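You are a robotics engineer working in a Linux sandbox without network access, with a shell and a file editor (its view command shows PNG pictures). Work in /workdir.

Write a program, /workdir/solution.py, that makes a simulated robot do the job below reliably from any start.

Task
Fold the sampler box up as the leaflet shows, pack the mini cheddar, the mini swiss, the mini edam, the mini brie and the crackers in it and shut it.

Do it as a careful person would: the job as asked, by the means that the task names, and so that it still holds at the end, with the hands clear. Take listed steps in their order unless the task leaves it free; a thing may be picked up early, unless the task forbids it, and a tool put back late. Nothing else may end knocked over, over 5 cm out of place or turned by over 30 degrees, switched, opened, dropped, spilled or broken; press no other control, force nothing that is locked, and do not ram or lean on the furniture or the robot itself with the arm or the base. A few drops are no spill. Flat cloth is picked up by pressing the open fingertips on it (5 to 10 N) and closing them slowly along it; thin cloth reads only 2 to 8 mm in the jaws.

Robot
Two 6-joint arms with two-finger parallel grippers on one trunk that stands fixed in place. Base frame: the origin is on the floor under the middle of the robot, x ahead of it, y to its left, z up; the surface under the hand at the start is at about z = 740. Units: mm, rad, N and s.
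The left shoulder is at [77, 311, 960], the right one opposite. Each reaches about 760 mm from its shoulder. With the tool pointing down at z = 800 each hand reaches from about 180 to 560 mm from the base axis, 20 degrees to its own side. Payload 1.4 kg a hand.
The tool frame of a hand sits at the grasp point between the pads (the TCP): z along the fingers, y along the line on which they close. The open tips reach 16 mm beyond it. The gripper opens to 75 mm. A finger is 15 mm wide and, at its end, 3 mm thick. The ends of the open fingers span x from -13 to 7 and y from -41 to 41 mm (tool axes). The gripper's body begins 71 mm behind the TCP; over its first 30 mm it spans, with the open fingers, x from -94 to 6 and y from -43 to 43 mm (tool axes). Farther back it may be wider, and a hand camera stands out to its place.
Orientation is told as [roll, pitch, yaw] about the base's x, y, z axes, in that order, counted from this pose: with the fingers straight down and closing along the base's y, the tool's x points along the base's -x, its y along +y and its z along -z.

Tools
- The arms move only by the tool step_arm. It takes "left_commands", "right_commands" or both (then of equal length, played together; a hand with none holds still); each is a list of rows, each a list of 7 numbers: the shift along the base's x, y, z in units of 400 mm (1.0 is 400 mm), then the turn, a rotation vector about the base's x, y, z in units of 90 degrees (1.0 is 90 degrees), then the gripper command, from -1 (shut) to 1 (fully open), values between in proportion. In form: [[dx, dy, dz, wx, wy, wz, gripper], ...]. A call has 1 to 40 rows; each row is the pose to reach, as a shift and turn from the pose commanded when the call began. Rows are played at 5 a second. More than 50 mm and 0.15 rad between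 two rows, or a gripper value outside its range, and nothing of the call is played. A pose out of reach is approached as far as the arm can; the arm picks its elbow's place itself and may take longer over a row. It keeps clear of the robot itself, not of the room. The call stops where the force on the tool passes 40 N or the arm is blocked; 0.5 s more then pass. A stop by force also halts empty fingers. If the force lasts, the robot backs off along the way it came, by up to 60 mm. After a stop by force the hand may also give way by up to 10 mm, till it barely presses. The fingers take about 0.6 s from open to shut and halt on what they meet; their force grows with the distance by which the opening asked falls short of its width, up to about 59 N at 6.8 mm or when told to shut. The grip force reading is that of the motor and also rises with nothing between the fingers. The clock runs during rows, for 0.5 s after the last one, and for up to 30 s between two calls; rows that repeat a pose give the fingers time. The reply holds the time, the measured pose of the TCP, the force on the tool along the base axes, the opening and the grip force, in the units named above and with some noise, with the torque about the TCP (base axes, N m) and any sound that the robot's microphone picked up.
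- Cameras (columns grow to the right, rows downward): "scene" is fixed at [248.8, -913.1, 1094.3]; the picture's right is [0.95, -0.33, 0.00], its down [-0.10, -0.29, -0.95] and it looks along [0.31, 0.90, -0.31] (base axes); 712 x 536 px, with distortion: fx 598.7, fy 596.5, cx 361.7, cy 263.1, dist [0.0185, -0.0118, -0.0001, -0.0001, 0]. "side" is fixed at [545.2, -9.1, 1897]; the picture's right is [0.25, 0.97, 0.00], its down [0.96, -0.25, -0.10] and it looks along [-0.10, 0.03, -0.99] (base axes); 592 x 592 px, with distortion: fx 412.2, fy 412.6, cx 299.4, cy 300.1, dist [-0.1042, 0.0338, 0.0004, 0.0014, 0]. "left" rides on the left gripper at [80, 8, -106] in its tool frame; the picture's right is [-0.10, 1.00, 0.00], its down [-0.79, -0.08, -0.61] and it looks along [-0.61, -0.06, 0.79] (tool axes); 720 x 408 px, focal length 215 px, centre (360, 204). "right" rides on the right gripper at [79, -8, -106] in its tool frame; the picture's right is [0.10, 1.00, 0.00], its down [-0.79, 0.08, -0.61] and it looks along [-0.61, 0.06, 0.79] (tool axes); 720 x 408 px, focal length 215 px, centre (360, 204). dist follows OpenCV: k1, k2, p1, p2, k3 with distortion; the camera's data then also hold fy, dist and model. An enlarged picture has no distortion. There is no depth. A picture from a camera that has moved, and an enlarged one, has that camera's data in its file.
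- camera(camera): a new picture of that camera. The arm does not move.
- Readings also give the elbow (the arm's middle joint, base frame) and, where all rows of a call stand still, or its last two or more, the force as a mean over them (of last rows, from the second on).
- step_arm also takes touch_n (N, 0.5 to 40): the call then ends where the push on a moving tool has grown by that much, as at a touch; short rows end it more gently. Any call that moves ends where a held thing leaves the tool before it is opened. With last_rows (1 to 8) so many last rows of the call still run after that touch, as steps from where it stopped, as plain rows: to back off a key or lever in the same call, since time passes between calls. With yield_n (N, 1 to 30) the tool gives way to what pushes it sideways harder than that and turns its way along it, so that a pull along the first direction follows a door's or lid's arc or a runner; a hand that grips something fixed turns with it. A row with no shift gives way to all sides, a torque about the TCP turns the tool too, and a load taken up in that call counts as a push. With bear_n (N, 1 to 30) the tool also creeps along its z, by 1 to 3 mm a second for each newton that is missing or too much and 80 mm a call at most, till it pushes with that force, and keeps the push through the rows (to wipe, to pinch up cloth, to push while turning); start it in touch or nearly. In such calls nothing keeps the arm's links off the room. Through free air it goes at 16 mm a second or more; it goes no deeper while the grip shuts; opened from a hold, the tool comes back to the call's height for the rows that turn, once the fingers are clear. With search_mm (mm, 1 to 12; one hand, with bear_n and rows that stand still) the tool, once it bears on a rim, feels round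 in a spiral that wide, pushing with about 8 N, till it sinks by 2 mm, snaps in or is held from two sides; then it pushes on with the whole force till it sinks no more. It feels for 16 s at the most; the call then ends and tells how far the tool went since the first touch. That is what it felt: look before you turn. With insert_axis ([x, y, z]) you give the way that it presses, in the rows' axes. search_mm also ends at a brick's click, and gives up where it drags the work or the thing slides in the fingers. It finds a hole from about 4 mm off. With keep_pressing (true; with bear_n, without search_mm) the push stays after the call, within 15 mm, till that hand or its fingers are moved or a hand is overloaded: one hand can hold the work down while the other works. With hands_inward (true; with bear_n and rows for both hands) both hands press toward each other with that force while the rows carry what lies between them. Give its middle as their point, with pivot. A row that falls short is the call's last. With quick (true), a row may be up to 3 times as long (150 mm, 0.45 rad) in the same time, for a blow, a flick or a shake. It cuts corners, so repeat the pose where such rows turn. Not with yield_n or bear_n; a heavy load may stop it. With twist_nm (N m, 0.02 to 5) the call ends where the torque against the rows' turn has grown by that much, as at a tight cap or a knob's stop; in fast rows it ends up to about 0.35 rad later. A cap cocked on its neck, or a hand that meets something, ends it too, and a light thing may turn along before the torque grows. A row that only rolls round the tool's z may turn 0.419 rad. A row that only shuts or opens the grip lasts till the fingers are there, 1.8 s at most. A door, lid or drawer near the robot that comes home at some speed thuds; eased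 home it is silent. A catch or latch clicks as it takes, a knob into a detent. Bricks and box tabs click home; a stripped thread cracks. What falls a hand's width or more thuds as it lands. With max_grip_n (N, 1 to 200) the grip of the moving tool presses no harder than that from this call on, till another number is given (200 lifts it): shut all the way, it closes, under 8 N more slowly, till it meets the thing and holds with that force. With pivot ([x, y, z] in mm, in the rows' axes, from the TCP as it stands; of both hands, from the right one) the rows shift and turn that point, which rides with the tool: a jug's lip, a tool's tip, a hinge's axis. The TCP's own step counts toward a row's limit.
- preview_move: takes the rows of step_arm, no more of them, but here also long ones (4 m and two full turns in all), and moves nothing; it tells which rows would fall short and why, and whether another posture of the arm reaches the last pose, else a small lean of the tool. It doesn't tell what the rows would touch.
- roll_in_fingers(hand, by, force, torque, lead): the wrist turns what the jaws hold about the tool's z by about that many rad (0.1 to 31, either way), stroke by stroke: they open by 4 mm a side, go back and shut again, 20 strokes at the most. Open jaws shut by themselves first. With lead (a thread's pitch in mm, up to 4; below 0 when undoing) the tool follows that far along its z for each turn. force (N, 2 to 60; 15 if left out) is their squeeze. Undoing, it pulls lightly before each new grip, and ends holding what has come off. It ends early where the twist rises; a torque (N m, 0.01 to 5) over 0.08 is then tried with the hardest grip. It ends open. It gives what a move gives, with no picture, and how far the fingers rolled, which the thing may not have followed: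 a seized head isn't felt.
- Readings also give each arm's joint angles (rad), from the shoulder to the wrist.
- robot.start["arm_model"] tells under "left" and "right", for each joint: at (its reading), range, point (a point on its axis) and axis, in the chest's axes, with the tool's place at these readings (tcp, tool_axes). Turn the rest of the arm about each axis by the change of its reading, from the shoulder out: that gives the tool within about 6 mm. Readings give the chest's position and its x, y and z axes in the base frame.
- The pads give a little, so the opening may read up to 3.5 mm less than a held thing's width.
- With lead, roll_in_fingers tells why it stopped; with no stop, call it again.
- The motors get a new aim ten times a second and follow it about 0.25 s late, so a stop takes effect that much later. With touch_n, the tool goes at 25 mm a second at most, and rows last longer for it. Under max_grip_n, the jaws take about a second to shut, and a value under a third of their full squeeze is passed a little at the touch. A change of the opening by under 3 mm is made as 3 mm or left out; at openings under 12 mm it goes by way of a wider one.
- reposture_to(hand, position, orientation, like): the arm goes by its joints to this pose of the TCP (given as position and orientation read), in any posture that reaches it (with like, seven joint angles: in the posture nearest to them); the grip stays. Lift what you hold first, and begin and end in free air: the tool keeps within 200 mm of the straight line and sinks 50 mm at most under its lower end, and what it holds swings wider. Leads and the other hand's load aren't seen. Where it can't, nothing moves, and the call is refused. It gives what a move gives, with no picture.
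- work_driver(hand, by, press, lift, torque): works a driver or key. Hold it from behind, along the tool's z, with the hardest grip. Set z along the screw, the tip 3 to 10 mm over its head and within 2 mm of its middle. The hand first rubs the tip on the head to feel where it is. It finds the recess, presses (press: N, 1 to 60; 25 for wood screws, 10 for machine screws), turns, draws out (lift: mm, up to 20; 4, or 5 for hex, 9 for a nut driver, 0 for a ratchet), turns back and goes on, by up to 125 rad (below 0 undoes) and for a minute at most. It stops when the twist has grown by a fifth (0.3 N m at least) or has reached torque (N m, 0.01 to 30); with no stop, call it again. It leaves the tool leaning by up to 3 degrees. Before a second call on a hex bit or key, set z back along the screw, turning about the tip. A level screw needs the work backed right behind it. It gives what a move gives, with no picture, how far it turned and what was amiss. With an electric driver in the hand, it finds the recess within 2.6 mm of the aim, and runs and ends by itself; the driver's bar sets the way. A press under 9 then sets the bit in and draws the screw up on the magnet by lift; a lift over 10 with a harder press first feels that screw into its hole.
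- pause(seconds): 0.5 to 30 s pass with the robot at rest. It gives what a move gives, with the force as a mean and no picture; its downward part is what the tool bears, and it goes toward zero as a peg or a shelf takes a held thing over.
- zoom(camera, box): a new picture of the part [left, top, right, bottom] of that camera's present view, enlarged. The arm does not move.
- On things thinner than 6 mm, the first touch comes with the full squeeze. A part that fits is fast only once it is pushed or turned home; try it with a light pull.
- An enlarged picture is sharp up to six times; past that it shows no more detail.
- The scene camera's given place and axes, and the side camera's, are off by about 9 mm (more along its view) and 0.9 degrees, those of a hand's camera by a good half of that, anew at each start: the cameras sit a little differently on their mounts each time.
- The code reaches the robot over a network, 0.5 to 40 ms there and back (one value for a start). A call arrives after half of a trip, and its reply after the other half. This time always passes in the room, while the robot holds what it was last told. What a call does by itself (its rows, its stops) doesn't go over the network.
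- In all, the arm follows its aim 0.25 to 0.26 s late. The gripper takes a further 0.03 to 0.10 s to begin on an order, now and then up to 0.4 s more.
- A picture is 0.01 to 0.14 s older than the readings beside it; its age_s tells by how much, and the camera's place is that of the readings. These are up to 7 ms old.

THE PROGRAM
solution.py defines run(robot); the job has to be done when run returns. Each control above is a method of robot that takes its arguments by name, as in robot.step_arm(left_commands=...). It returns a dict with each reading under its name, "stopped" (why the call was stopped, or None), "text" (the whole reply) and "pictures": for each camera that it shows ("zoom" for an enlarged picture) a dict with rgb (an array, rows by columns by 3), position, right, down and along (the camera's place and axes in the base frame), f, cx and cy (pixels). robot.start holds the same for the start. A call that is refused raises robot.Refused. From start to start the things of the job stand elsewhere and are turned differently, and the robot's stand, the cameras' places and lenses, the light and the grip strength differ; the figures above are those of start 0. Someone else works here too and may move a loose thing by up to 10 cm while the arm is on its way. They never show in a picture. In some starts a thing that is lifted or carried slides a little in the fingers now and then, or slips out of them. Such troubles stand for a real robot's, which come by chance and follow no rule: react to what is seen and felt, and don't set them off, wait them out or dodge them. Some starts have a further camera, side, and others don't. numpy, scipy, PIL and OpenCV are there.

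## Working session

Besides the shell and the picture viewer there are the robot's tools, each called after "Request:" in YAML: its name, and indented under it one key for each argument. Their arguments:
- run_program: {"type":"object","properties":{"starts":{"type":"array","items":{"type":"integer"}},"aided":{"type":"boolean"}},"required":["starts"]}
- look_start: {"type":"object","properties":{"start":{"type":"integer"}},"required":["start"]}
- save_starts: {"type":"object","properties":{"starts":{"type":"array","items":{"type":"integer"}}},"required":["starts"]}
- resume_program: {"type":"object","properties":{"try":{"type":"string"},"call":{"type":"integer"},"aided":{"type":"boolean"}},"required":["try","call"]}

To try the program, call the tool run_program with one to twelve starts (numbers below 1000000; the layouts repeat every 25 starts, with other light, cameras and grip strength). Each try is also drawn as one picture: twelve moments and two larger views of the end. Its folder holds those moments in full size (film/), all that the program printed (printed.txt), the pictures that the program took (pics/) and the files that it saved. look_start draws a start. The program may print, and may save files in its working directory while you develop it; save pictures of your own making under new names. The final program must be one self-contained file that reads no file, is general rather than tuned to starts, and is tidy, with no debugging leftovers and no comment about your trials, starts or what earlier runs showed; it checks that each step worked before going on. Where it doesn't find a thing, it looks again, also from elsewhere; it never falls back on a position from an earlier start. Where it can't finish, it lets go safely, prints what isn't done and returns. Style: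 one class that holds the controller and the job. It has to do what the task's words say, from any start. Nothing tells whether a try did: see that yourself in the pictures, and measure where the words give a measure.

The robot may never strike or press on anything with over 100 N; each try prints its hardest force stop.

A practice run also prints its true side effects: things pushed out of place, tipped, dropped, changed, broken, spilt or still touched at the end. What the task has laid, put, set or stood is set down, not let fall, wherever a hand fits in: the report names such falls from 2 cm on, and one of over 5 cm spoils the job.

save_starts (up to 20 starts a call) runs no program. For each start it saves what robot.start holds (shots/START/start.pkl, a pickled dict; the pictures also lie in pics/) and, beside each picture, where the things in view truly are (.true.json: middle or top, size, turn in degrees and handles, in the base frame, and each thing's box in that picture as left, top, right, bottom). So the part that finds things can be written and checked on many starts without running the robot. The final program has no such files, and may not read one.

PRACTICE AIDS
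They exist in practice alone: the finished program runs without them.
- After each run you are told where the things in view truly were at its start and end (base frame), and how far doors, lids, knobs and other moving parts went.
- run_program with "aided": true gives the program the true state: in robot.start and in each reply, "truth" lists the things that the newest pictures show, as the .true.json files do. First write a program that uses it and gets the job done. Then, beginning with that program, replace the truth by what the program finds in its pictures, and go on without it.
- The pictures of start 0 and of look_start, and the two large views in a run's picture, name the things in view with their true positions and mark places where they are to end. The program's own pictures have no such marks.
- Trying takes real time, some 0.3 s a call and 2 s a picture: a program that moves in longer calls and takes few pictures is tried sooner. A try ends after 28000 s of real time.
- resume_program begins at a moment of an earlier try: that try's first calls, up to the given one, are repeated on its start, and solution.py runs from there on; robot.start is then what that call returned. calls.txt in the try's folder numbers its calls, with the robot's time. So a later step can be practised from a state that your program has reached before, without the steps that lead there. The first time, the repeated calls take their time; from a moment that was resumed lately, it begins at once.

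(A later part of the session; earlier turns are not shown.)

```bash
cd /workdir; cat src/strokes.py
```

```text
from planner import *

# Panels that begin flat on the table: their length, and the stretch of their crease where the fingers fit.
FLAT_FOLDS = {"side": (53.3, (-80, 80)), "wing": (45.0, (220, 312)), "flap": (44.5, (-65, 65)), "inner": (51.3, (-22, 22))}
CREASE_MOMENT = 265.0
LIFT_TOP = 48.0
CREASED = 105.0
# Rolling the front wall: its angle, the inner wall's angle to it, the finger's reach along that, the push inward and down.
# At the end the tabs scrape along the floor, so the fingers go down to them.
ROLLING = [(0, 0, 30, 0, 0), (48, 76, 30, 3, 2), (60, 82, 30, 3, 2), (72, 80, 30, 4, 1), (82, 75, 31, 5, 1), (90, 72, 33, 6, 1),
           (90, 85, 35, 4, 3), (90, 100, 37, 2, 5), (90, 112, 38, 2, 5), (90, 125, 40, 2, 6), (90, 137, 44, 3, 7), (90, 147, 49, 3, 7),
           (90, 155, 53, 3, 5), (90, 164, 51, 3, 0), (90, 172, 49, 3, -2)]
FLIPS, PITCHES = spread((1, -1)), (-15, 0, 15, 30)
GRIPS = {(flip, pitch): 0.015 * abs(pitch) for flip in FLIPS for pitch in (-30, -15, 0, 15, 28, 38, 47)}


class Strokes(Planner):
    # ---- strokes on the box

    def crease(self, name, along=0.0):
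        """A point on a crease, the way out along the unfolded panel and the way that the panel folds."""
        panel = PANELS[name]
        R, t = self.frames()[panel.parent]
        return t + apply(R, panel.point + np.abs(panel.axis) * along), R @ panel.out, R[:, 2]

    def edge_key(self, name, edge, angles, R, gap, touch, force, depth, clear=0.0, step=6.0, slope=0.0):
        """The finger, reaching depth past a point on a panel's edge, pushes on its outer face."""
        axes, origin = self.frames(**angles)[name]
        normal, radial = axes[..., 2], axes @ PANELS[name].out
        across, corner = np.cross(radial, normal), origin + apply(axes, edge - UP * CARD / 2)
        down = apply(turn(across * rad(-slope)), unit(R[..., 2] - across * dot(R[..., 2], across)))
        by_tip = dot(down, normal) > 0
        down, facing = np.where(by_tip, -radial, down), np.where(by_tip, normal, np.cross(down, across))
        slant = np.maximum(np.arccos(np.clip(dot(facing, normal), -1, 1)) - rad(25), 0)
        return key(corner + depth * down - clear * facing, R, gap, force * (normal - np.tan(slant) * radial), step, touch, angles)

    def pin_options(self, h, panel, spots, blocks, force=24.0):
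        """The open fingers hold a panel down on the table."""
        def family(spot, heading, pitch):
            R, point = hand_axes(AHEAD, pitch=pitch, skew=heading), self.spot(panel, spot[:, :1], spot[:, 1:], 2.5)
            on = key(point, R, 65, touch=(low_corner(pitch), 0))
            return [raised(on, 65), raised(on, 6), raised(on, -1, step=4), key(point, R, 65, -force * UP, touch=(low_corner(pitch), 0))]

        spots = {spot: cost for spot, cost in spots.items() if self.spot(panel, *spot)[0] > self.table[0][0] + 40}
        choices = {"spot": spots, "heading": spread(range(0, 360, 24)), "pitch": spread(PITCHES, 0.008)}
        flat = [name for name, (axes, _) in self.frames().items() if name in ("base", "lid", "back", "front", "top") and axes[2, 2] > 0.99]
        return self.options(h, family, choices, flat, blocks=self.obstacles() + blocks, keep=200)

    def pinned(self, strokes, panel, spots, cost=None):
        """The best stroke of either hand, with the other hand holding a panel down."""
        plans = []
        for h in HANDS:
            options = strokes(h)
            plans.append(self.best_pair(options, options and self.pin_options(OTHER[h], panel, spots, self.swept(options[0].keys)), cost))
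        return best_plan(plans)

    def lift_options(self, h, name):
        """One fingertip holds the card down by a crease, the other nips the panel's edge and lifts it, twice."""
        length, stretch = FLAT_FOLDS[name.strip("+-")]
        (_, out, up), inside, wide = self.crease(name), 12.0, length + 22

        def reach(angle):
            outward, upward = inside + length * cos(angle) + 0.5 * sin(angle), length * sin(angle) - 0.5 * cos(angle) - 2.5
            return outward * out + upward * up, np.degrees(np.arctan2(upward, outward))

        def family(along, flip, pitch):
            inner = self.crease(name, along)[0] - inside * out + 2.5 * up

            def pose(angle, lift, force, outer_force, gap=None, since=0, **more):
                span, slope = reach(angle)
                R = hand_axes(out, reach(since)[1] - reach(0)[1] - slope, pitch, flip)
                return key(inner + lift * up, R, gap or norm(span), -(force + outer_force) * up, touch=(low_corner(pitch), -flip),
                           angles={name: angle}, couple=np.cross(span, -outer_force * up), **more)

            def nip(since, angles):
                return ([pose(0, 0, 22, 5, wide), pose(0, 0, 22, 5, opening=0)]
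                        + [pose(a, 0, 28, -ramp(a, since, since + 15) * CREASE_MOMENT / length, since=since, opening=0) for a in angles]
                        + [pose(angles[-1] / 2, 0, 15, 0, since=since, opening=0), pose(angles[-1] / 2, 0, 4, 0, wide, since)])

            return ([pose(0, 65, 0, 0, wide), pose(0, 6, 0, 0, wide, step=10), pose(0, -2, 0, 0, wide, step=3)]
                    + nip(0, (1.5, 3, 5, 7, 9, 12, 15, 18, 22)) + nip(6, np.r_[8, 10, 13, 17, np.linspace(22, LIFT_TOP, 5)])
                    + [pose(LIFT_TOP / 2, 65, 0, 0, wide, 6, step=18)])

        def cost(along):
            """The inner finger needs the table under it, and the outer one must not catch on the table's edge."""
            hinge, edge = self.crease(name, along)[0][0], self.table[0][0]
            caught = hinge + (length + 18) * out[0] < edge < hinge + length * out[0] + 6
            return 0.001 * abs(along) + 2.5 * caught + 5 * (hinge - inside * out[0] < edge + 8)

        choices = {"along": {along: cost(along) for along in np.linspace(*stretch, 5)}, "flip": FLIPS, "pitch": spread(PITCHES, 0.03)}
        return self.options(h, family, choices, (name, PANELS[name].parent, "front"))

    def plan_lift(self, name):
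        return self.plan_alone(lambda h: self.lift_options(h, name))

    def fold_options(self, h, name, top):
        """A pad under a lifted edge pushes the panel over to top degrees and eases it back."""
        length, stretch = FLAT_FOLDS[name.strip("+-")]
        panel, start, out = PANELS[name], self.angles[name], self.outward(name)

        def need(angle):
            """The force that the crease takes, and more where a side's ears meet the floor."""
            return 5.2 * ramp(angle, start, start + 12) + (name in SIDES) * (0.8 * (angle > 60) + 0.45 * max(angle - 131, 0))

        def family(along, flip, skew, lean, pitch):
            edge = panel.point + np.abs(panel.axis) * along + length * panel.out
            depth = np.clip((length * sin(start) - 2) / cos(lean), 4, 10)

            def pose(angle, force, **more):
                R = hand_axes(out, lean + (np.clip(lean, 0, 12) - lean) * ramp(angle, 60, 130), pitch, flip, skew)
                return self.edge_key(name, edge, {name: angle}, R, 75 - 33 * ramp(angle, 45, 90), (low_corner(pitch), flip), force,
                                     depth + (10 - depth) * ramp(angle + lean, 75, 100), **more)

            near = raised(pose(start, 0, clear=9), 9 * sin(lean), out * (2 + depth * sin(np.maximum(lean, 0))), 10)
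            away = pose(rest_angle(top) - 3, 0, clear=10, step=10)
            angles = np.maximum.accumulate([start + 6, start + 14, 40, 55, 70, *np.linspace(90, top, 6)])
            return ([raised(near, 65), near, pose(start, 0, step=4)] + [pose(angle, need(angle)) for angle in angles]
                    + [pose(0.85 * top, 3, step=10), pose(0.7 * top, 1.5, step=10), away, raised(away, 45)])

        choices = {"along": spread(np.linspace(*stretch, 5), 0.001), "flip": FLIPS, "skew": spread((-15, 0, 15), 0.06),
                   "lean": spread((-5, 5, 15, 28), 0.03, 28), "pitch": spread(PITCHES, 0.012)}
        return self.options(h, family, choices, (name,))

    def plan_fold(self, name, top):
        panel = PANELS[name]
        middle, along = ACROSS * 251 * (panel.parent == "lid"), np.abs(panel.axis)
        spots = {tuple((middle + a * panel.out + b * along)[:2]): 0.002 * (10 - a) for a in (-55, -20, 10) for b in (-70, -35, 0, 35, 70)}
        return self.pinned(lambda h: self.fold_options(h, name, top), panel.parent, spots,
                           lambda stroke, pin: 0.5 * ((stroke.pick["along"] - along[:2] @ pin.pick["spot"]) / 90) ** 2)

    def ear_options(self, h, name, top):
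        """One finger sweeps an ear inward; the other, outside the wall, pinches it on to top degrees."""
        side = PANELS[name].parent
        sx, sy, out = PANELS[side].out[0], PANELS[name].out[1], self.outward(side)
        rest, first = self.angles[side], self.angles[name]

        def family(lean, pitch, flip, skew):
            R = hand_axes(out, lean, pitch, flip, skew)
            corner = np.where(dot(R[..., 0], self.outward(name)) < 0, 5, np.minimum(0.4 * pitch - 18, -5))

            def pose(angle, wall, clear, force=0.0, step=6.0):
                angles = {name: angle, side: wall}
                point = self.spot(name, sx * (120 + 9 * ramp(angle, 10, 80)), sy * (148 - 16 * ramp(angle, 25, 95)), -CARD / 2 - clear, **angles)
                return key(point, R, 20 + 38 * ramp(angle, 0, 90), force * self.frames(**angles)[name][0][:, 2], step, (corner, -flip), angles)

            def pinch(angle, gap, **more):
                angles = {name: angle, side: 90 - lean}
                point = self.spot(side, sx * 129, sy * (98.2 - 34 * abs(cos(angle))), -CARD / 2, **angles)
                return key(point, R, gap, touch=(corner, flip), angles=angles, **more)

            near, away = pose(first, rest, 24, step=9), raised(pinch(120, 75), 0, 20 * out)
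            sweep = np.maximum((first / 2 + 5, 15, 30, 45, 60, 80, 100, 120), first)
            return ([raised(near, 50), near, pose(first, rest, 9)]
                    + [pose(angle, min(rest + 3, 88), np.interp(angle, [0, 90, 120], [9, 4, 0]), 1.2, 7) for angle in sweep]
                    + [pinch(125, 36), pinch(top, 2 * CARD + 34 * sin(top), opening=0), pinch(120, 40), away, raised(away, 50)])

        choices = {"lean": spread((-10, 0, 10, 20), 0.02, 15), "pitch": spread(PITCHES, 0.015), "flip": FLIPS, "skew": spread((-15, 0, 15), 0.04)}
        return self.options(h, family, choices, (name, side), leeway=9)

    def plan_ear(self, name, top):
        spots = {(x, PANELS[name].out[1] * y): 0.4 * ((y - 120) / 90) ** 2 for x in (-50, 0, 50) for y in (-20, 20, 60, 115)}
        return self.pinned(lambda h: self.ear_options(h, name, top), "base", spots)

    def raise_options(self, h):
        """The back of the shut fingers, under the inner wall's lifted edge, pushes the front wall up."""
        out, start = self.outward("front"), self.angles
        depth = np.clip(self.spot("inner", 0, -212.6, -CARD / 2)[2] - TABLE - 5, 3, 10)

        def family(along, flip, lean, pitch):
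            def pose(front, bend, force, clear=0, step=10):
                angles = {"front": max(front, start["front"]), "top": start["top"] + bend, "inner": start["inner"] + bend}
                return self.edge_key("inner", vec(along, -214, 0), angles, hand_axes(out, lean, pitch, flip), 0, (low_corner(pitch), -flip),
                                     force, depth + (21 - depth) * ramp(front, 5, 40), clear + 3, step, slope=-17)

            near, away = pose(0, 0, 0, clear=9), pose(32, 5, 0, clear=14)
            return ([raised(near, 65), near, pose(0, 0, 0, step=4)]
                    + [pose(front, min(front / 2, 7), 3 * ramp(front, 0, 10), step=8) for front in (5, 12, 25, 40, 60, 82)]
                    + [pose(55, 7, 0), away, raised(away, 45, 30 * out)])

        choices = {"along": spread((-50, -15, 15, 50), 0.004), "flip": FLIPS, "lean": spread((28, 35), 0.03, 35), "pitch": spread(PITCHES, 0.02)}
        return self.options(h, family, choices, pressed=ROLLED)

    def crease_options(self, h):
        """The pads clamp the inner wall together with the narrow top, so that the top's own crease has to give."""
        out, start = self.outward("front"), self.angles
        first = 90 - sum(start[name] for name in ROLLED)

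        def family(along, flip, pitch):
            def pose(front, lean, gap, back=0.0, force=0.0, **more):
                R, angles = hand_axes(out, lean, pitch, flip), {"front": front, "top": 90 - lean - front, "inner": 0}
                axes, origin = self.frames(front=front)["front"]
                return key(origin + apply(axes, vec(along, -154.7, 0)) + back * (cos(lean) * UP + sin(lean) * out), R, gap, -force * axes[:, 2],
                           touch=(low_corner(pitch) / 2, 0), angles=angles, couple=force * 50 * np.cross(out, UP), **more)

            front, rest = start["front"], 90 - 28 - rest_angle(CREASED)
            bends = [pose(front + u * (20 - front), first + u * (70 - CREASED - first), CARD, force=6 * (u > 0), opening=0) for u in np.linspace(0, 1, 6)]
            return ([pose(front, first, 44, 90), pose(front, first, 44, 25, step=12), pose(front, first, 24), *bends, pose(28, rest, CARD, opening=0),
                     pose(28, rest, 40, 6), pose(28, rest, 40, 85, step=15)])

        choices = {"along": spread((-40, -15, 15, 40), 0.002), "flip": FLIPS, "pitch": spread((-15, 0, 15), 0.04)}
        return self.options(h, family, choices, pressed=ROLLED)

    def roll_options(self, h):
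        """One fingertip leads the inner wall, and rolls it over the ears once the other has stood the front wall up; both pinch it home."""
        out, start = self.outward("front"), self.angles

        def family(along, flip, lean, pitch):
            def pose(front, over, reach, inward=0.0, down=0.0, clear=0.0, **more):
                front, over = max(front, start["front"]), max(over, start["top"] + start["inner"])
                angles = {"front": front, "top": min(0.7 * over, 80), "inner": over - min(0.7 * over, 80)}
                point = self.spot("inner", along, -161.3 - reach, -CARD / 2 - clear - 3 * max(cos(front + over - 60), 0), **angles)
                span = self.spot("front", along, -143, -CARD / 2 - clear, **angles) - point
                tilt = np.clip(np.degrees(np.arctan2(-span[..., 2:], dot(span, out))), 0, lean)
                gap = np.maximum(dot(span, out) / cos(tilt), -span[..., 2:] / np.maximum(sin(tilt), 0.01))
                return key(point, hand_axes(out, tilt, pitch, flip), np.minimum(gap, 72), -inward * out - down * UP,
                           touch=(low_corner(pitch), -flip), angles=angles, **more)

            def astride(height, gap=3 * CARD, force=0.0, **more):
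                return key(self.spot("base", along, -98.3, height), hand_axes(out, 0, pitch, flip), gap, -force * UP,
                           touch=(low_corner(pitch), 0), angles=dict.fromkeys(ROLLED, 90), **more)

            near = pose(0, 0, 30, clear=12, step=10)
            return ([raised(near, 50, 30 * out), near] + [pose(*row) for row in ROLLING]
                    + [astride(height, force=force, opening=0) for height, force in ((8, 0), (5, 12), (8, 0))]
                    + [astride(10, 36), astride(80, 36, step=15)])

        choices = {"along": spread((-50, -25, 0, 25, 50), 0.002), "flip": FLIPS, "lean": spread((35, 40, 45), 0.05, 45), "pitch": spread(PITCHES, 0.02)}
        return self.options(h, family, choices, ("base",), (*ROLLED, *EARS[:2]))

    def press_options(self, h):
        """The fingertips, set across the rolled wall's top, press its tabs home."""
        def family(along, flip, skew):
            point, R = self.spot("base", along, -95.0, 56), hand_axes(self.outward("side+"), flip=flip, skew=skew)
            on = key(point, R, 20, step=4)
            return [raised(on, 55), raised(on, 8), *(key(point, R, 20, -force * UP) for force in (4, 11, 18, 25, 31)), on, raised(on, 55)]

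        choices = {"along": spread((-40, 0, 40), 0.003), "flip": FLIPS, "skew": spread((-12, 0, 12), 0.03)}
        return self.options(h, family, choices, pressed=(*ROLLED, *EARS[:2]))

    def plan_alone(self, strokes):
        return best_alone(stroke for h in HANDS for stroke in strokes(h))

    def plan_front(self, strokes):
        spots = {(x, y): 0.004 * y for x in (-55, -25, 0, 25, 55) for y in (20, 40, 60)}
        return self.pinned(strokes, "base", spots, lambda stroke, pin: 0.5 * ((stroke.pick["along"] - pin.pick["spot"][0]) / 60) ** 2)

    def prop_options(self, h, wing):
        """A light grip on a wing bends the back wall up, with the lid; the wing turns between the pads."""
        out, hinge = self.outward(wing), frame_at(self.place)[0][:, 0]

        def family(flip, pitch, along):
            def pose(back, gap=3, **more):
                angles = {"back": back, "lid": min(back / 2, 8)}
                R = turn(hinge * rad(pitch * back / 60)) @ hand_axes(out, 90 - self.angles[wing], 0, flip)
                return key(self.spot(wing, PANELS[wing].out[0] * 117, along, **angles) + R[..., 2] * 4, R, gap, angles=angles, step=14, **more)

            first = max(self.angles["back"], 0)
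            near, rest = pose(first, 36), pose(12, 36)
            return ([raised(near, 80), raised(near, 35), near] + [pose(max(back, first), opening=0) for back in (0, 10, 25, 42, 60, 35, 12)]
                    + [rest, raised(rest, 50)])

        return self.options(h, family, {"flip": FLIPS, "pitch": spread((0, 15, 30), 0.005), "along": spread((240, 270, 300), 0.002, 300)}, pressed=WINGS)

    def plan_prop(self):
        spots = {(x, y): -0.002 * y for x in (-50, 0, 50) for y in (-55, -30, 0)}
        return self.pinned(lambda h: [stroke for wing in WINGS for stroke in self.prop_options(h, wing)], "base", spots)

    def swing_options(self, h, top, release):
        """A pad under the lid's end swings the back wall upright and the lid on to top degrees."""
        out, back, lid = self.outward("back"), self.angles["back"], self.angles["lid"]

        def family(along, flip, skew, lean, pitch):
            R = hand_axes(out, lean, pitch, flip, skew)

            def pose(back, lid, clear=0.0):
                return self.edge_key("lid", vec(along, 349, 0), {"back": back, "lid": lid}, R, 75, (low_corner(pitch), flip), 0,
                                     15 + 10 * ramp(back, 15, 40), clear, 14)

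            near, away = pose(back, lid, 15), pose(34, rest_angle(top) - 3, 25)
            return ([raised(near, 50, 40 * out), near] + [pose(back + u * (91 - back), lid + u * 12) for u in np.linspace(0, 1, 6)]
                    + [pose(91, angle) for angle in np.linspace(lid + 12, top, 7)[1:]]
                    + release * [pose(70, (top + rest_angle(top)) / 2), away, raised(away, 30, 20 * out)])

        choices = {"along": spread((-62, -30, 0, 30, 62), 0.002), "flip": FLIPS, "skew": spread((-20, 0, 20), 0.02),
                   "lean": spread((35, 45, 55), 0.01, 45), "pitch": spread((-20, 0, 20, 40), 0.01)}
        return self.options(h, family, choices, ("lid", "flap"))

    def plan_swing(self):
        spots = {(x, y): -0.002 * y for x in (-50, 0, 50) for y in (-70, -50)}
        return self.pinned(lambda h: self.swing_options(h, 13, True), "base", spots)

    def tuck_options(self, h):
        """One fingertip takes over the half-shut lid, the other folds the flap in; the first then presses the lid home."""
        out, rest = self.outward("front"), self.angles["flap"]

        def family(along, flip, pitch, slant):
            def on_lid(lid, flap, behind, slant, clear=0.0, force=0.0, step=6.0):
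                angles = {"back": 90, "lid": lid, "flap": flap}
                return key(self.spot("lid", along, 347.5 - behind, -CARD / 2 - clear, **angles), hand_axes(out, slant + lid - 90, pitch, flip),
                           75, -force * UP, step, (low_corner(pitch), -flip), angles)

            def on_flap(lid, flap, reach, force, clear):
                angles = {"back": 90, "lid": lid, "flap": flap}
                gap = np.minimum((reach * sin(flap) + CARD / 2 + clear) / sin(slant), 75)
                return key(self.spot("flap", along, 347.5 + reach, -CARD / 2, **angles), hand_axes(out, slant + lid - 90, pitch, flip), gap,
                           force * self.frames(**angles)["flap"][0][:, 2], 5, (low_corner(pitch), flip), angles)

            near, home = on_lid(58, rest, 20, 60, 12), on_lid(91, 90, 40, 18, force=7)
            return [raised(near, 45, 15 * out), near, on_lid(62, rest, 20, 56, step=4),
                    on_flap(63, rest, 36, 0, 0), on_flap(64, (rest + 110) / 2, 33, 3, 2), on_flap(66, 110, 30, 4.5, 4),
                    on_flap(73, 110, 30, 4.5, 4), on_flap(79, 106, 28, 4, 2),
                    on_lid(80, 97, 40, 18), on_lid(86, 95, 40, 18, force=3), home, pushing(home, 0), raised(pushing(home, 0), 55)]

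        choices = {"along": spread((-50, -25, 0, 25, 50), 0.003), "flip": FLIPS, "slant": spread((36, 45), 0.02, 36),
                   "pitch": spread((-30, *PITCHES), 0.01)}
        return self.options(h, family, choices, ("lid", "flap"), ROLLED)

    def brace_options(self, h, wall, along):
        """The shut fingers stand against the upright front or back wall."""
        out, angles = self.outward(wall), {"back": 90, "lid": 60}
        point = self.spot(wall, along, PANELS[wall].out[1] * 141, -CARD / 2 - 3, **angles)

        def family(tilt, spin, skew):
            R = hand_axes(out, tilt, skew=skew) @ turn(UP * rad(spin))
            near = key(point + 14 * out, R, 0, step=12, angles=angles)
            return [raised(near, 55, 35 * out), near] + [key(point, R, 0, -force * out, 4, angles=angles) for force in (0, 7)]

        choices = {"tilt": spread((28, 38, 48, 58), 0.01, 38), "spin": spread(range(0, 360, 45)), "skew": spread((-25, 0, 25), 0.01)}
        return self.options(h, family, choices, (wall, "lid"), (*SIDES, *EARS, "top", "inner"))

    def plan_shut(self):
        rear = "right" if self.outward("back")[1] < 0 else "left"
        takeover = self.best_pair(self.tuck_options(OTHER[rear]), self.swing_options(rear, 58, False), during=slice(3))
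        if not takeover.strokes:
            return takeover
        tuck, swing = takeover.strokes
        pairs = [self.best_pair([stroke], self.brace_options(OTHER[stroke.hand], wall, stroke.pick["along"]))
                 for stroke, wall in ((swing, "front"), (tuck, "back"))]
        return changed(min(takeover, *pairs, key=lambda pair: pair.score), strokes=[*pairs[0].strokes, *pairs[1].strokes])

    def shift_options(self, h, wall, places):
        """The fingers take an upright wall and slide the box through places."""
        panel, thickness = PANELS[wall], 9 if wall == "front" else CARD

        def family(along, flip, pitch):
            def astride(place, gap, **more):
                there = self.supposing(place=place)
                R, t = there.frames()[wall]
                point = t + apply(R, panel.point + np.abs(panel.axis) * along + 33 * panel.out + UP * (thickness - CARD) / 2)
                return key(point, hand_axes(there.outward(wall), 90 - self.angles[wall], pitch, flip), gap, **more)

            first, last = astride(places[0], 40, step=12), astride(places[-1], 40)
            return ([raised(first, 60), raised(first, 30), first] + [astride(place, thickness, opening=0, step=10) for place in places]
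                    + [last, raised(last, 60)])

        choices = {"along": spread((-40, 0, 40), 0.005, 0 if wall == "front" else 40), "flip": FLIPS, "pitch": spread(PITCHES, 0.01)}
        return self.options(h, family, choices, pressed=PANELS)

    def standing_walls(self):
        return ["front"] if self.latched() else [side for side in SIDES if self.angles[side] > 65]

    def latched(self):
        return abs(self.angles["front"] - 90) < 7 and self.angles["top"] + self.angles["inner"] > 168

    def plan_shift(self, places):
        return best_alone(stroke for h in HANDS for wall in self.standing_walls() for stroke in self.shift_options(h, wall, places))

    def supposing(self, **fields):
        """A copy of the present knowledge with something changed, to plan with."""
        other = copy(self)
        vars(other).update(fields)
        return other

    # ---- strokes on the goods

    def grasp_options(self, h, name, places, grips=GRIPS, packed=False, keep=40):
        """The open hand comes down on an item at one of the places; in the box it has less room to spare."""
        item, (floor, height, spare, margin) = ITEMS[name], (CARD, 85, 8, -3) if packed else (0, 60, 24, 1)

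        def family(place, grip):
            (axes, origin), flip, pitch = frame_at(place), grip[:, :1], grip[:, 1:]
            R, corner = hand_axes(axes[..., 1], 0, pitch, flip), low_corner(pitch)
            point = origin + axes[..., 0] * item.grip + UP * (floor + 5) + R[..., 0] * (corner + 2) + R[..., 2] * LEVEL * 7 / cos(pitch)
            down = key(point, R, item.width + spare, step=10, touch=(corner, 0))
            return [raised(down, height), raised(down, 28, step=14), down]

        return self.options(h, family, {"place": places, "grip": grips}, ("base",), blocks=self.obstacles(name, margin), keep=keep)

    def graspable(self, h, name, places, grips=GRIPS):
        return {tuple(o.pick["place"]) for o in self.grasp_options(h, name, places, grips, keep=1000) if o.margin > 1}

    def plan_move(self, name, places, packed=False):
        """The best grasp and set-down, by either hand, that bring an item to one of the places ({place: cost})."""
        plans = []
        for h in HANDS:
            picks = {tuple(o.pick["grip"]): o for o in self.grasp_options(h, name, {tuple(self.items[name]): 0})}
            for put in self.grasp_options(h, name, places, {grip: o.cost - merit(min(o.margin, 1)) for grip, o in picks.items()}, packed):
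                pick = picks[tuple(put.pick["grip"])]
                plans.append(plan_of([pick, put], min(pick.margin, put.margin), pick.cost + places[tuple(put.pick["place"])]))
        return best_plan(plans)

    def fetch_options(self, h, name, goals):
        """The fingertips on an item's top slide it to one of the goals ({place: cost})."""
        axes, origin = frame_at(self.items[name])
        top = origin + axes[:, 0] * ITEMS[name].grip + UP * ITEM_HEIGHT
        inward = unit((self.arms[h].points[0] - top) * LEVEL)

        def family(goal, tilt, spin):
            R, way = hand_axes(inward, tilt) @ turn(UP * rad(spin)), frame_at(goal)[1] - origin
            near, last = key(top + 10 * UP, R, 0, step=12), key(top + way, R, 0)
            slide = [key(top + way * u, R, 0, 2 * (u > 0) * unit(way) - 4 * UP, 9) for u in np.linspace(0, 1, 4)]
            return [raised(near, 45, 15 * inward), near, key(top, R, 0, step=4), *slide, last, raised(last, 50)]

        choices = {"goal": goals, "tilt": spread((0, 12, 25, 35, 45, 55, 62, 69), 0.02, 12), "spin": spread(range(0, 360, 45))}
        return self.options(h, family, choices, blocks=self.obstacles(name))
```

```bash
cd /workdir; cat src/rig.py src/planner.py
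```

```text
from vision import *


class Rig:
    def __init__(self, robot):
        self.robot, self.reply = robot, robot.start
        chest, models = np.array(robot.start["chest position"]), robot.start["arm_model"]
        self.nominal, self.arms = ({h: arm_from(models[h], chest) for h in HANDS} for _ in range(2))
        self.command = {h: self.read_joints(h) for h in HANDS}
        self.opening = {h: self.gap(h) for h in HANDS}
        self.pushes, self.trim, self.leads = ({h: np.zeros(6) for h in HANDS} for _ in range(3))
        self.bands, self.adrift = dict.fromkeys(HANDS, BAND), set()
        self.stands = {h: self.arms[h].stand for h in HANDS}
        self.cameras, self.mounts, self.gains = robot.start["pictures"], {}, {}
        for name, picture in self.cameras.items():
            R, t = camera_of(picture)
            p, tool = self.read_pose(name) if name in HANDS else (np.zeros(3), np.eye(3))
            self.mounts[name] = (tool.T @ R, tool.T @ (t - p))
        self.fixed = [name for name in self.cameras if name not in HANDS]
        self.place, self.angles = None, dict.fromkeys(CREASES, 0.0)
        self.table, self.furniture, self.items = None, [], {}
        self.carrying, self.working, self.clicked = None, HANDS[0], False
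        self.tried, self.shunned, self.chance = {}, [], np.random.default_rng(0)

    # ---- readings

    def read_pose(self, h):
        return np.array(self.reply[h + "_position"]), Rotation.from_euler("xyz", self.reply[h + "_orientation"]).as_matrix() @ DOWN

    def read_joints(self, h):
        """The read joint angles, refined by the read tool pose."""
        (p, R), q = self.read_pose(h), np.array(self.reply[h + "_joint angles"])[JOINTS]
        here, axes_here, points, axes = forward(self.nominal[h], q)
        J = np.vstack([np.cross(axes, here - points).T, 130 * axes.T])
        return q + np.linalg.solve(J.T @ J + 150 ** 2 * np.eye(6), J.T @ np.r_[p - here, 130 * turn_of(R @ axes_here.T)])

    def joints(self, h):
        """The true joint angles: the read ones with their offsets, flex and play."""
        q = self.read_joints(h)
        lag = self.command[h] - q
        load = GAIN * (lag - np.clip(lag, -1.5 * BAND, 1.5 * BAND))
        return q + self.arms[h].offset + FLEX_PER_NM * (gravity_torque(self.arms[h], q) - load) - PLAY * np.tanh(2 * lag / BAND)

    def pose(self, h):
        return forward(self.arms[h], self.joints(h))[:2]

    def gap(self, h):
        return self.reply[h + "_finger_gap"]

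    def miss(self, h, k):
        p, R = self.pose(h)
        return p + R @ k.offset - k.tip

    def camera_pose(self, name):
        (p, tool), (R, t) = self.pose(name) if name in HANDS else (np.zeros(3), np.eye(3)), self.mounts[name]
        return tool @ R, p + tool @ t

    def look(self, name, points=None, margin=12):
        """A picture and its camera's pose; with points, an enlarged one that frames them."""
        pose = self.camera_pose(name)
        if points is None:
            picture = self.call("camera", camera=name)["pictures"][name]
        else:
            size = np.array(self.cameras[name]["rgb"].shape[1::-1], float)
            uv = project(self.cameras[name], pose, np.asarray(points))
            low, high = np.clip(uv.min(0) - margin, 0, size), np.clip(uv.max(0) + margin, 0, size)
            half = size * np.clip(((high - low) / size).max(), 1 / 6, 1) / 2
            centre = np.clip((low + high) / 2, half, size - half)
            picture = self.call("zoom", camera=name, box=[int(v) for v in np.r_[centre - half, centre + half]])["pictures"]["zoom"]
        return {**picture, "rgb": (picture["rgb"] * self.gains.get(name, 1.0)).astype(np.float32)}, pose

    # ---- control

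    def call(self, name, **arguments):
        try:
            reply = getattr(self.robot, name)(**arguments)
        except self.robot.Refused as refusal:
            raise Setback(str(refusal)) from refusal
        if "left_position" in reply:
            self.reply = reply
        self.clicked |= bool(re.search("heard.*click", reply["text"]))
        return reply

    def anchor(self, h):
        """After a stop the robot's commanded pose is known only roughly; this sets it afresh."""
        p, R = forward(self.nominal[h], self.command[h])[:2]
        self.call("reposture_to", hand=h, position=p.tolist(), orientation=Rotation.from_matrix(R @ DOWN).as_euler("xyz").tolist(),
                  like=np.insert(self.command[h], 2, 0).tolist())
        self.adrift.discard(h)

    def commands_for(self, h, path, pushes=None):
        """Joint commands that lead the true joints along path against friction and give the pushes."""
        arm, here = self.arms[h], self.joints(h)
        weight = gravity_torque(arm, path)
        leads = []
        for q in path:
            moving = np.abs(q - here) > rad(0.08)
            self.leads[h] = np.where(moving, np.sign(q - here), 0.7 * self.leads[h])
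            here = np.where(moving, q, here)
            leads.append(self.leads[h])
        commands = (path - arm.offset - FLEX_PER_NM * weight + self.trim[h]
                    + np.array(leads) * (self.bands[h] + BAND_PER_NM * np.abs(weight) + PLAY)
                    + (0 if pushes is None else push_offsets(arm, path, pushes)))
        commands[:-1] += HURRY * np.diff(path, axis=0)
        return np.clip(commands, arm.range[:, 0] + 0.01, arm.range[:, 1] - 0.01)

    def learn(self, h, before, most=7.0, unloaded=False):
        """Take from the last move what the joints need beyond their friction, up to a force of most (N)."""
        arm, q = self.arms[h], self.read_joints(h)
        band = self.bands[h] + BAND_PER_NM * np.abs(gravity_torque(arm, q))
        stretch = 1 + GAIN * FLEX_PER_NM
        drive = self.command[h] - q - (push_offsets(arm, q, self.pushes[h]) + self.trim[h]) / stretch
        way = np.sign(self.leads[h]) * ((q - before) * self.leads[h] > rad(0.15))
        surplus = np.where(way != 0, drive - way * band, drive - np.clip(drive, -band, band))
        if unloaded:
            self.bands[h] = np.clip(self.bands[h] + 0.15 * way * surplus, 0.5 * BAND, 2 * BAND)
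        p, _, points, axes = forward(arm, q)
        limit = most * norm(np.cross(axes, p - points)) / 1000 / GAIN + rad(0.5)
        self.trim[h] = np.clip(self.trim[h] + 0.75 * stretch * surplus, -limit, limit)

    def play(self, plans, hold=0, **options):
        """Play {hand: (joint commands, openings)} in step, with hold more rows at the end."""
        count = max(len(q) for q, _ in plans.values())
        todo = {h: np.c_[q, np.broadcast_to(gaps, len(q))][np.minimum(np.arange(count + hold), len(q) - 1)]
                for h, (q, gaps) in plans.items()}
        for _ in range(30):
            todo, arguments = self.split_rows(todo), {}
            for h, rows in todo.items():
                (p0, R0), (p, R) = (forward(self.nominal[h], q)[:2] for q in (self.command[h], rows[:40, :6]))
                arguments[h + "_commands"] = np.c_[(p - p0) / 400, running_turns(R @ R0.T) / (np.pi / 2),
                                                   np.clip(rows[:40, 6] / 37.5 - 1, -1, 1)].tolist()
            if "short" in self.call("preview_move", **arguments)["text"]:
                raise Setback("the arm has no room for its move")
            stopped, played = self.call("step_arm", **arguments, **options)["stopped"], len(p)
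            if stopped:
                played = min(int(re.search(r"row (\d+)|$", stopped).group(1) or played), played) - 1
            for h, rows in todo.items():
                self.command[h], self.opening[h] = rows[max(played - 1, 0), :6], rows[max(played - 1, 0), 6]
                todo[h] = rows[played:]
            if stopped:
                # A stop cancels the lead of both hands. Card that slips from the fingers, or holds them up, is no reason to give up.
                wanted, self.command, self.adrift = self.command, {h: self.read_joints(h) for h in HANDS}, set(HANDS)
                blocked = "blocked" in stopped and played == len(p) - 1 and any(self.pushes[h].any() for h in todo)
                if self.carrying or not (blocked or "left the tool" in stopped):
                    self.pushes, self.trim = ({h: np.zeros(6) for h in HANDS} for _ in range(2))
                    raise Setback(stopped)
                for h in set(HANDS) - set(todo):
                    if self.pushes[h].any():
                        self.play({h: (wanted[h][None], self.opening[h])}, 1)
                for h in todo if blocked else ():
                    todo[h], self.pushes[h] = todo[h][1:], np.zeros(6)
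            if not any(map(len, todo.values())):
                return
        raise Setback("the arm keeps stopping")

    def split_rows(self, todo):
        table = {h: np.vstack([np.r_[self.command[h], self.opening[h]], rows]) for h, rows in todo.items()}
        parts = 1
        for h, rows in table.items():
            p, R = forward(self.arms[h], rows[:, :6])[:2]
            turns = norm(turn_of(R[1:] @ R[:-1].transpose(0, 2, 1)))
            parts = np.maximum(parts, np.ceil(np.maximum(norm(np.diff(p, axis=0)) / 45, turns / 0.14)))
        times = np.concatenate([i + np.arange(1, n + 1) / n for i, n in enumerate(parts)])
        return {h: np.array([np.interp(times, np.arange(len(rows)), c) for c in rows.T]).T for h, rows in table.items()}

    def joint_line(self, h, start, goal):
        p, R = forward(self.arms[h], np.linspace(start, goal, 9))[:2]
        span = max(norm(np.diff(p, axis=0)).max() / 32, norm(turn_of(R[1:] @ R[:-1].transpose(0, 2, 1))).max() / 0.125)
        return np.linspace(start, goal, int(8 * span) + 2)[1:]

    def path_for(self, h, keys):
        """Joint angles, pushes and openings that lead from the present pose through the keys."""
        (p, R), gap, push = self.pose(h), self.opening[h], self.pushes[h]
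        rows = []
        for k in keys:
            start, spin = p + R @ k.offset, turn_of(k.R @ R.T)
            count = int(max(1, norm(k.tip - start) / k.step, norm(spin) / 0.1, norm((k.push - push)[:3]) / 7) + 0.7)
            for u in np.arange(1, count + 1) / count:
                axes = turn(spin * u) @ R
                rows.append((start + (k.tip - start) * u - axes @ k.offset, axes, gap + (k.opening - gap) * u, push + (k.push - push) * u))
            p, R, gap, push = k.tip - k.R @ k.offset, k.R, k.opening, k.push
        p, R, gaps, pushes = map(np.array, zip(*rows))
        return inverse(self.arms[h], p, R)[0], pushes, gaps

    def follow(self, strokes, hold=0, every=0, unloaded=False, most=7.0, patience=0, **options):
        """Lead hands through their keys; with every, correct the lead after each so many rows and wait for a late hand."""
        paths = {h: self.path_for(h, keys) for h, keys in strokes.items()}
        count = max(len(path[0]) for path in paths.values())
        for rows in np.array_split(np.arange(count), -(-count // every) if every else 1):
            for _ in range(1 + patience):
                plans, aims, before = {}, {}, {h: self.read_joints(h) for h in paths}
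                for h, path in paths.items():
                    q, pushes, gaps = (part[np.minimum(rows, len(part) - 1)] for part in path)
                    plans[h], self.pushes[h] = (self.commands_for(h, q, pushes), gaps), pushes[-1]
                    aims[h] = forward(self.arms[h], q[-1])[0]
                self.play(plans, hold * (rows[-1] == count - 1), **options)
                for h in paths if every else ():
                    self.learn(h, before[h], most, unloaded)
                misses = np.array([self.pose(h)[0] - aims[h] for h in paths])
                # A hand that is held up would strike the table when it comes free.
                if norm(misses).max() < 4.5 or misses[:, 2].max() > 12:
                    break
                rows = rows[-1:]
            if patience and (norm(misses).max() > 20 or misses[:, 2].max() > 12):
                raise Setback("the hand is held off its way")

    def settle(self, h, k, tolerance=1.0, tries=4, unloaded=True, most=7.0):
        """Take out what friction has left of the way to a key."""
        for _ in range(tries):
            if norm(self.miss(h, k)) < tolerance:
                break
            self.follow({h: [k]}, 1, 8, unloaded, most)
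from rig import *


class Planner(Rig):
    # ---- planning

    def frames(self, **angles):
        return panel_frames(self.place, {**self.angles, **angles})

    def spot(self, name, x, y, z=0.0, **angles):
        R, t = self.frames(**angles)[name]
        return t + apply(R, vec(x, y, z))

    def outward(self, name):
        """The way out from a panel's crease when it lies flat."""
        return frame_at(self.place)[0] @ PANELS[name].out

    def obstacles(self, but=None, margin=1.0):
        return self.furniture + [block for name, place in self.items.items() if name not in (but, self.carrying)
                                 for block in item_blocks(name, place, margin)]

    def options(self, h, family, choices, touched=(), pressed=(), blocks=None, keep=40, leeway=7):
        """The best strokes of a family, over all combinations of its choices ({name: {value: cost}}).

        The fingertips may meet the touched panels, and the whole hand the pressed ones."""
        index = np.indices([len(values) for values in choices.values()]).reshape(len(choices), -1)
        if not index.size:
            return []
        picks = {name: np.reshape(list(values), (len(values), -1))[i].astype(float) for (name, values), i in zip(choices.items(), index)}
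        costs = sum(np.array(list(values.values()))[i] for values, i in zip(choices.values(), index))
        for old in self.shunned:
            if old.hand == h and old.pick.keys() == picks.keys():
                costs = costs + 1.5 * np.mean([(values == old.pick[name]).all(1) for name, values in picks.items()], 0) ** 2
        keys, arm = family(**picks), self.arms[h]

        def gathered(name, *shape):
            return np.stack([np.broadcast_to(getattr(k, name), (len(costs), *shape)) for k in keys], 1)

        R, gap = gathered("R", 3, 3), gathered("gap", 1)
        p = gathered("tip", 3) - apply(R, gathered("offset", 3))
        q, room = inverse(arm, p, R)
        leads = push_offsets(arm, q, gathered("push", 6))
        sent, costs = q + leads - arm.offset, costs + 2 * np.abs(leads).max((1, 2))
        smooth = np.abs(np.diff(q, axis=1)).max((1, 2)) < 1
        margin = np.where(smooth, np.minimum(room, joint_room(arm, sent) + 0.05).min(1) / 0.12, -1)
        live = np.flatnonzero(margin > 0)
        live = live[np.argsort(costs[live] - merit(margin[live]))][:6 * keep]
        if not len(live):
            return []
        room = chest_room(arm_balls(self.nominal[h], sent[live])).min(1) * 4 / 22
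        blocks = self.obstacles() if blocks is None else blocks
        for i, k in enumerate(keys):
            centres, radii = hand_balls(p[live, i], R[live, i], gap[live, i])
            room = np.minimum(room, (centres[..., 2] - radii - TABLE)[:, ~IS_TIP].min(1))
            low, high = centres.min(0) - radii[:, None] - 10, centres.max(0) + radii[:, None] + 10
            panels = [(panel_block(name, frame), name in touched)
                      for name, frame in self.frames(**key_row(k, live).angles).items() if name not in pressed]
            for block, touch in panels + [(block, False) for block in blocks]:
                middle, size = np.atleast_2d(block[1]), np.abs(block[0]) @ block[2]
                near = ((low < (middle + size).max(0)) & (high > (middle - size).min(0))).all(1) & ~(IS_TIP & touch)
                if near.any():
                    room = np.minimum(room, block_room(block, centres[:, near], radii[near]).min(1) + leeway * touch)
        margin[live] = np.minimum(margin[live], room / 4)
        return [SimpleNamespace(hand=h, keys=[key_row(k, i) for k in keys], q=q[i], sent=sent[i], margin=margin[i], cost=costs[i],
                                pick={name: values[i].squeeze()[()] for name, values in picks.items()})
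                for i in live[np.argsort(costs[live] - merit(margin[live]))][:keep] if margin[i] > 0]

    def swept(self, keys):
        """Blocks that fill the room which the panels pass through during a stroke."""
        last, blocks = self.frames(), []
        for k in keys:
            for name, frame in self.frames(**k.angles).items():
                if np.abs(frame[0] - last[name][0]).max() > 0.15:
                    R, middle, half = panel_block(name, frame)
                    blocks.append((R, middle, half + 4))
                    last[name] = frame
        return blocks

    def best_pair(self, movers, holders, cost=None, during=slice(None)):
        """The stroke and the other hand's hold that go best together."""
        best = plan_of()
        if not movers or not holders:
            return best
        models = {"q": self.arms, "sent": self.nominal}
        held = {name: arm_balls(arms[holders[0].hand], np.array([getattr(o, name)[-1] for o in holders])) for name, arms in models.items()}
        for mover in movers:
            margin = np.minimum(mover.margin, [o.margin for o in holders])
            costs = mover.cost + np.array([o.cost + (cost(mover, o) if cost else 0) for o in holders])
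            live = np.flatnonzero(merit(margin) - costs > best.score)
            if len(live):
                for name, spare in (("q", 0), ("sent", 25)):
                    q, (centres, radii) = getattr(mover, name)[during], held[name]
                    some = q[np.linspace(0, len(q) - 1, 5).astype(int)]
                    room = apart(arm_balls(models[name][mover.hand], some), (centres[live, None], radii)).min(1)
                    margin[live] = np.minimum(margin[live], (room - spare) / 22)
                i = live[(merit(margin) - costs)[live].argmax()]
                best = best_plan([best, plan_of([mover, holders[i]], margin[i], costs[i])])
        return best

    def transit_room(self, h, q, gap):
        """Free room of postures (..., 6) from the table, the box, other things, the chest and the other arm."""
        arm, other = self.arms[h], OTHER[h]
        links, (p, R) = arm_balls(arm, q), forward(arm, q)[:2]
        centres, radii = hand_balls(p, R, gap)
        centres, radii = np.concatenate([centres, links[0][..., 3:13, :]], -2), np.r_[radii, links[1][3:13] - 12]
        if self.carrying:
            centres, radii = np.concatenate([centres, (p + 5 * R[..., 2])[..., None, :]], -2), np.r_[radii, 38]
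        room = np.minimum((centres[..., 2] - radii).min(-1) - TABLE - 10, chest_room(links) + 8)
        for posture, spare in ((self.joints(other), 0), (self.command[other] + self.arms[other].offset, 25)):
            room = np.minimum(room, apart(links, arm_balls(self.arms[other], posture)) - spare)
        for block in self.obstacles() + [panel_block(name, frame) for name, frame in self.frames().items()]:
            low = (centres[..., 2] - radii).min(-1) < block[1][2] + np.abs(block[0][2]) @ block[2] + 25
            room[low] = np.minimum(room[low], block_room(block, centres[low], radii).min(-1))
        return room

    def way_to(self, h, goal, gap):
        """Joint angles that lead to a posture through free air, round about where the straight way is too tight."""
        start, limits = self.joints(h), self.arms[h].range
        u = np.linspace(0, 1, 12)[:, None]
        ends = self.transit_room(h, np.array([start, goal]), gap)
        need = np.minimum(25, np.minimum(ends[0] - 3 + np.linspace(0, 120, 24), ends[1] - 3 + np.linspace(120, 0, 24)))
        best = (-np.inf, None)
        for scatter in (0, 0.15, 0.3, 0.5, 0.8):
            count = 40 if scatter else 1
            drift = self.chance.normal(0, scatter, (count, 6)) + scatter * np.array([0, -0.8, 0.5, 0, 0, 0])
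            vias = np.clip(start + self.chance.uniform(0.2, 0.8, (count, 1)) * (goal - start) + drift, limits[:, 0] + 0.1, limits[:, 1] - 0.1)
            ways = np.concatenate([start + u * (vias[:, None] - start), vias[:, None] + u * (goal - vias[:, None])], 1)
            score = np.minimum((self.transit_room(h, ways, gap) - need).min(1), 0) - norm(drift)
            best = max(best, (score.max(), vias[score.argmax()]), key=lambda b: b[0])
            if best[0] > -2.5:
                break
        self.tightest = best[0]
        return np.vstack([self.joint_line(h, start, best[1]), self.joint_line(h, best[1], goal)])

    def travel(self, h, goal, gap=None, hold=0):
        gap, self.arms[h].stand = self.opening[h] if gap is None else gap, self.stands[h]
        path = self.way_to(h, goal, max(gap, self.opening[h]))
        self.pushes[h], self.trim[h] = np.zeros(6), np.zeros(6)
        self.play({h: (self.commands_for(h, path), gap)}, hold)
        if hold:
            self.learn(h, self.read_joints(h) - (goal - path[-min(len(path), 4)]), unloaded=True)

    def parked(self, h):
        """A posture beside the work, from which the hand's camera sees it and which hides it from no other."""
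        side = np.sign(self.arms[h].points[0][1])
        return inverse(self.nominal[h], vec(280, 390 * side, TABLE + 280), hand_axes(ACROSS, 7 * side, 33, skew=-18 * side))[0]

    def stand_by(self, *hands):
        for h in hands or HANDS:
            if np.abs(self.joints(h) - self.parked(h)).max() > 0.08:
                self.travel(h, self.parked(h), hold=1)
            if h in self.adrift and not hands:
                self.anchor(h)

    def withdraw(self, h, *shifts, gap=None):
        """Take the push off a hand and move it straight by the shifts."""
        p, R = self.pose(h)
        self.trim[h] = np.zeros(6)
        here = key(p + R[:, 2] * TIP, R, self.opening[h], step=14)
        opened = changed(here, opening=here.gap if gap is None else gap)
        self.follow({h: [here]}, 1)
        self.follow({h: [opened] * (1 if gap is None else 3) + [raised(opened, 0, shift) for shift in np.cumsum(shifts, 0)]})
```

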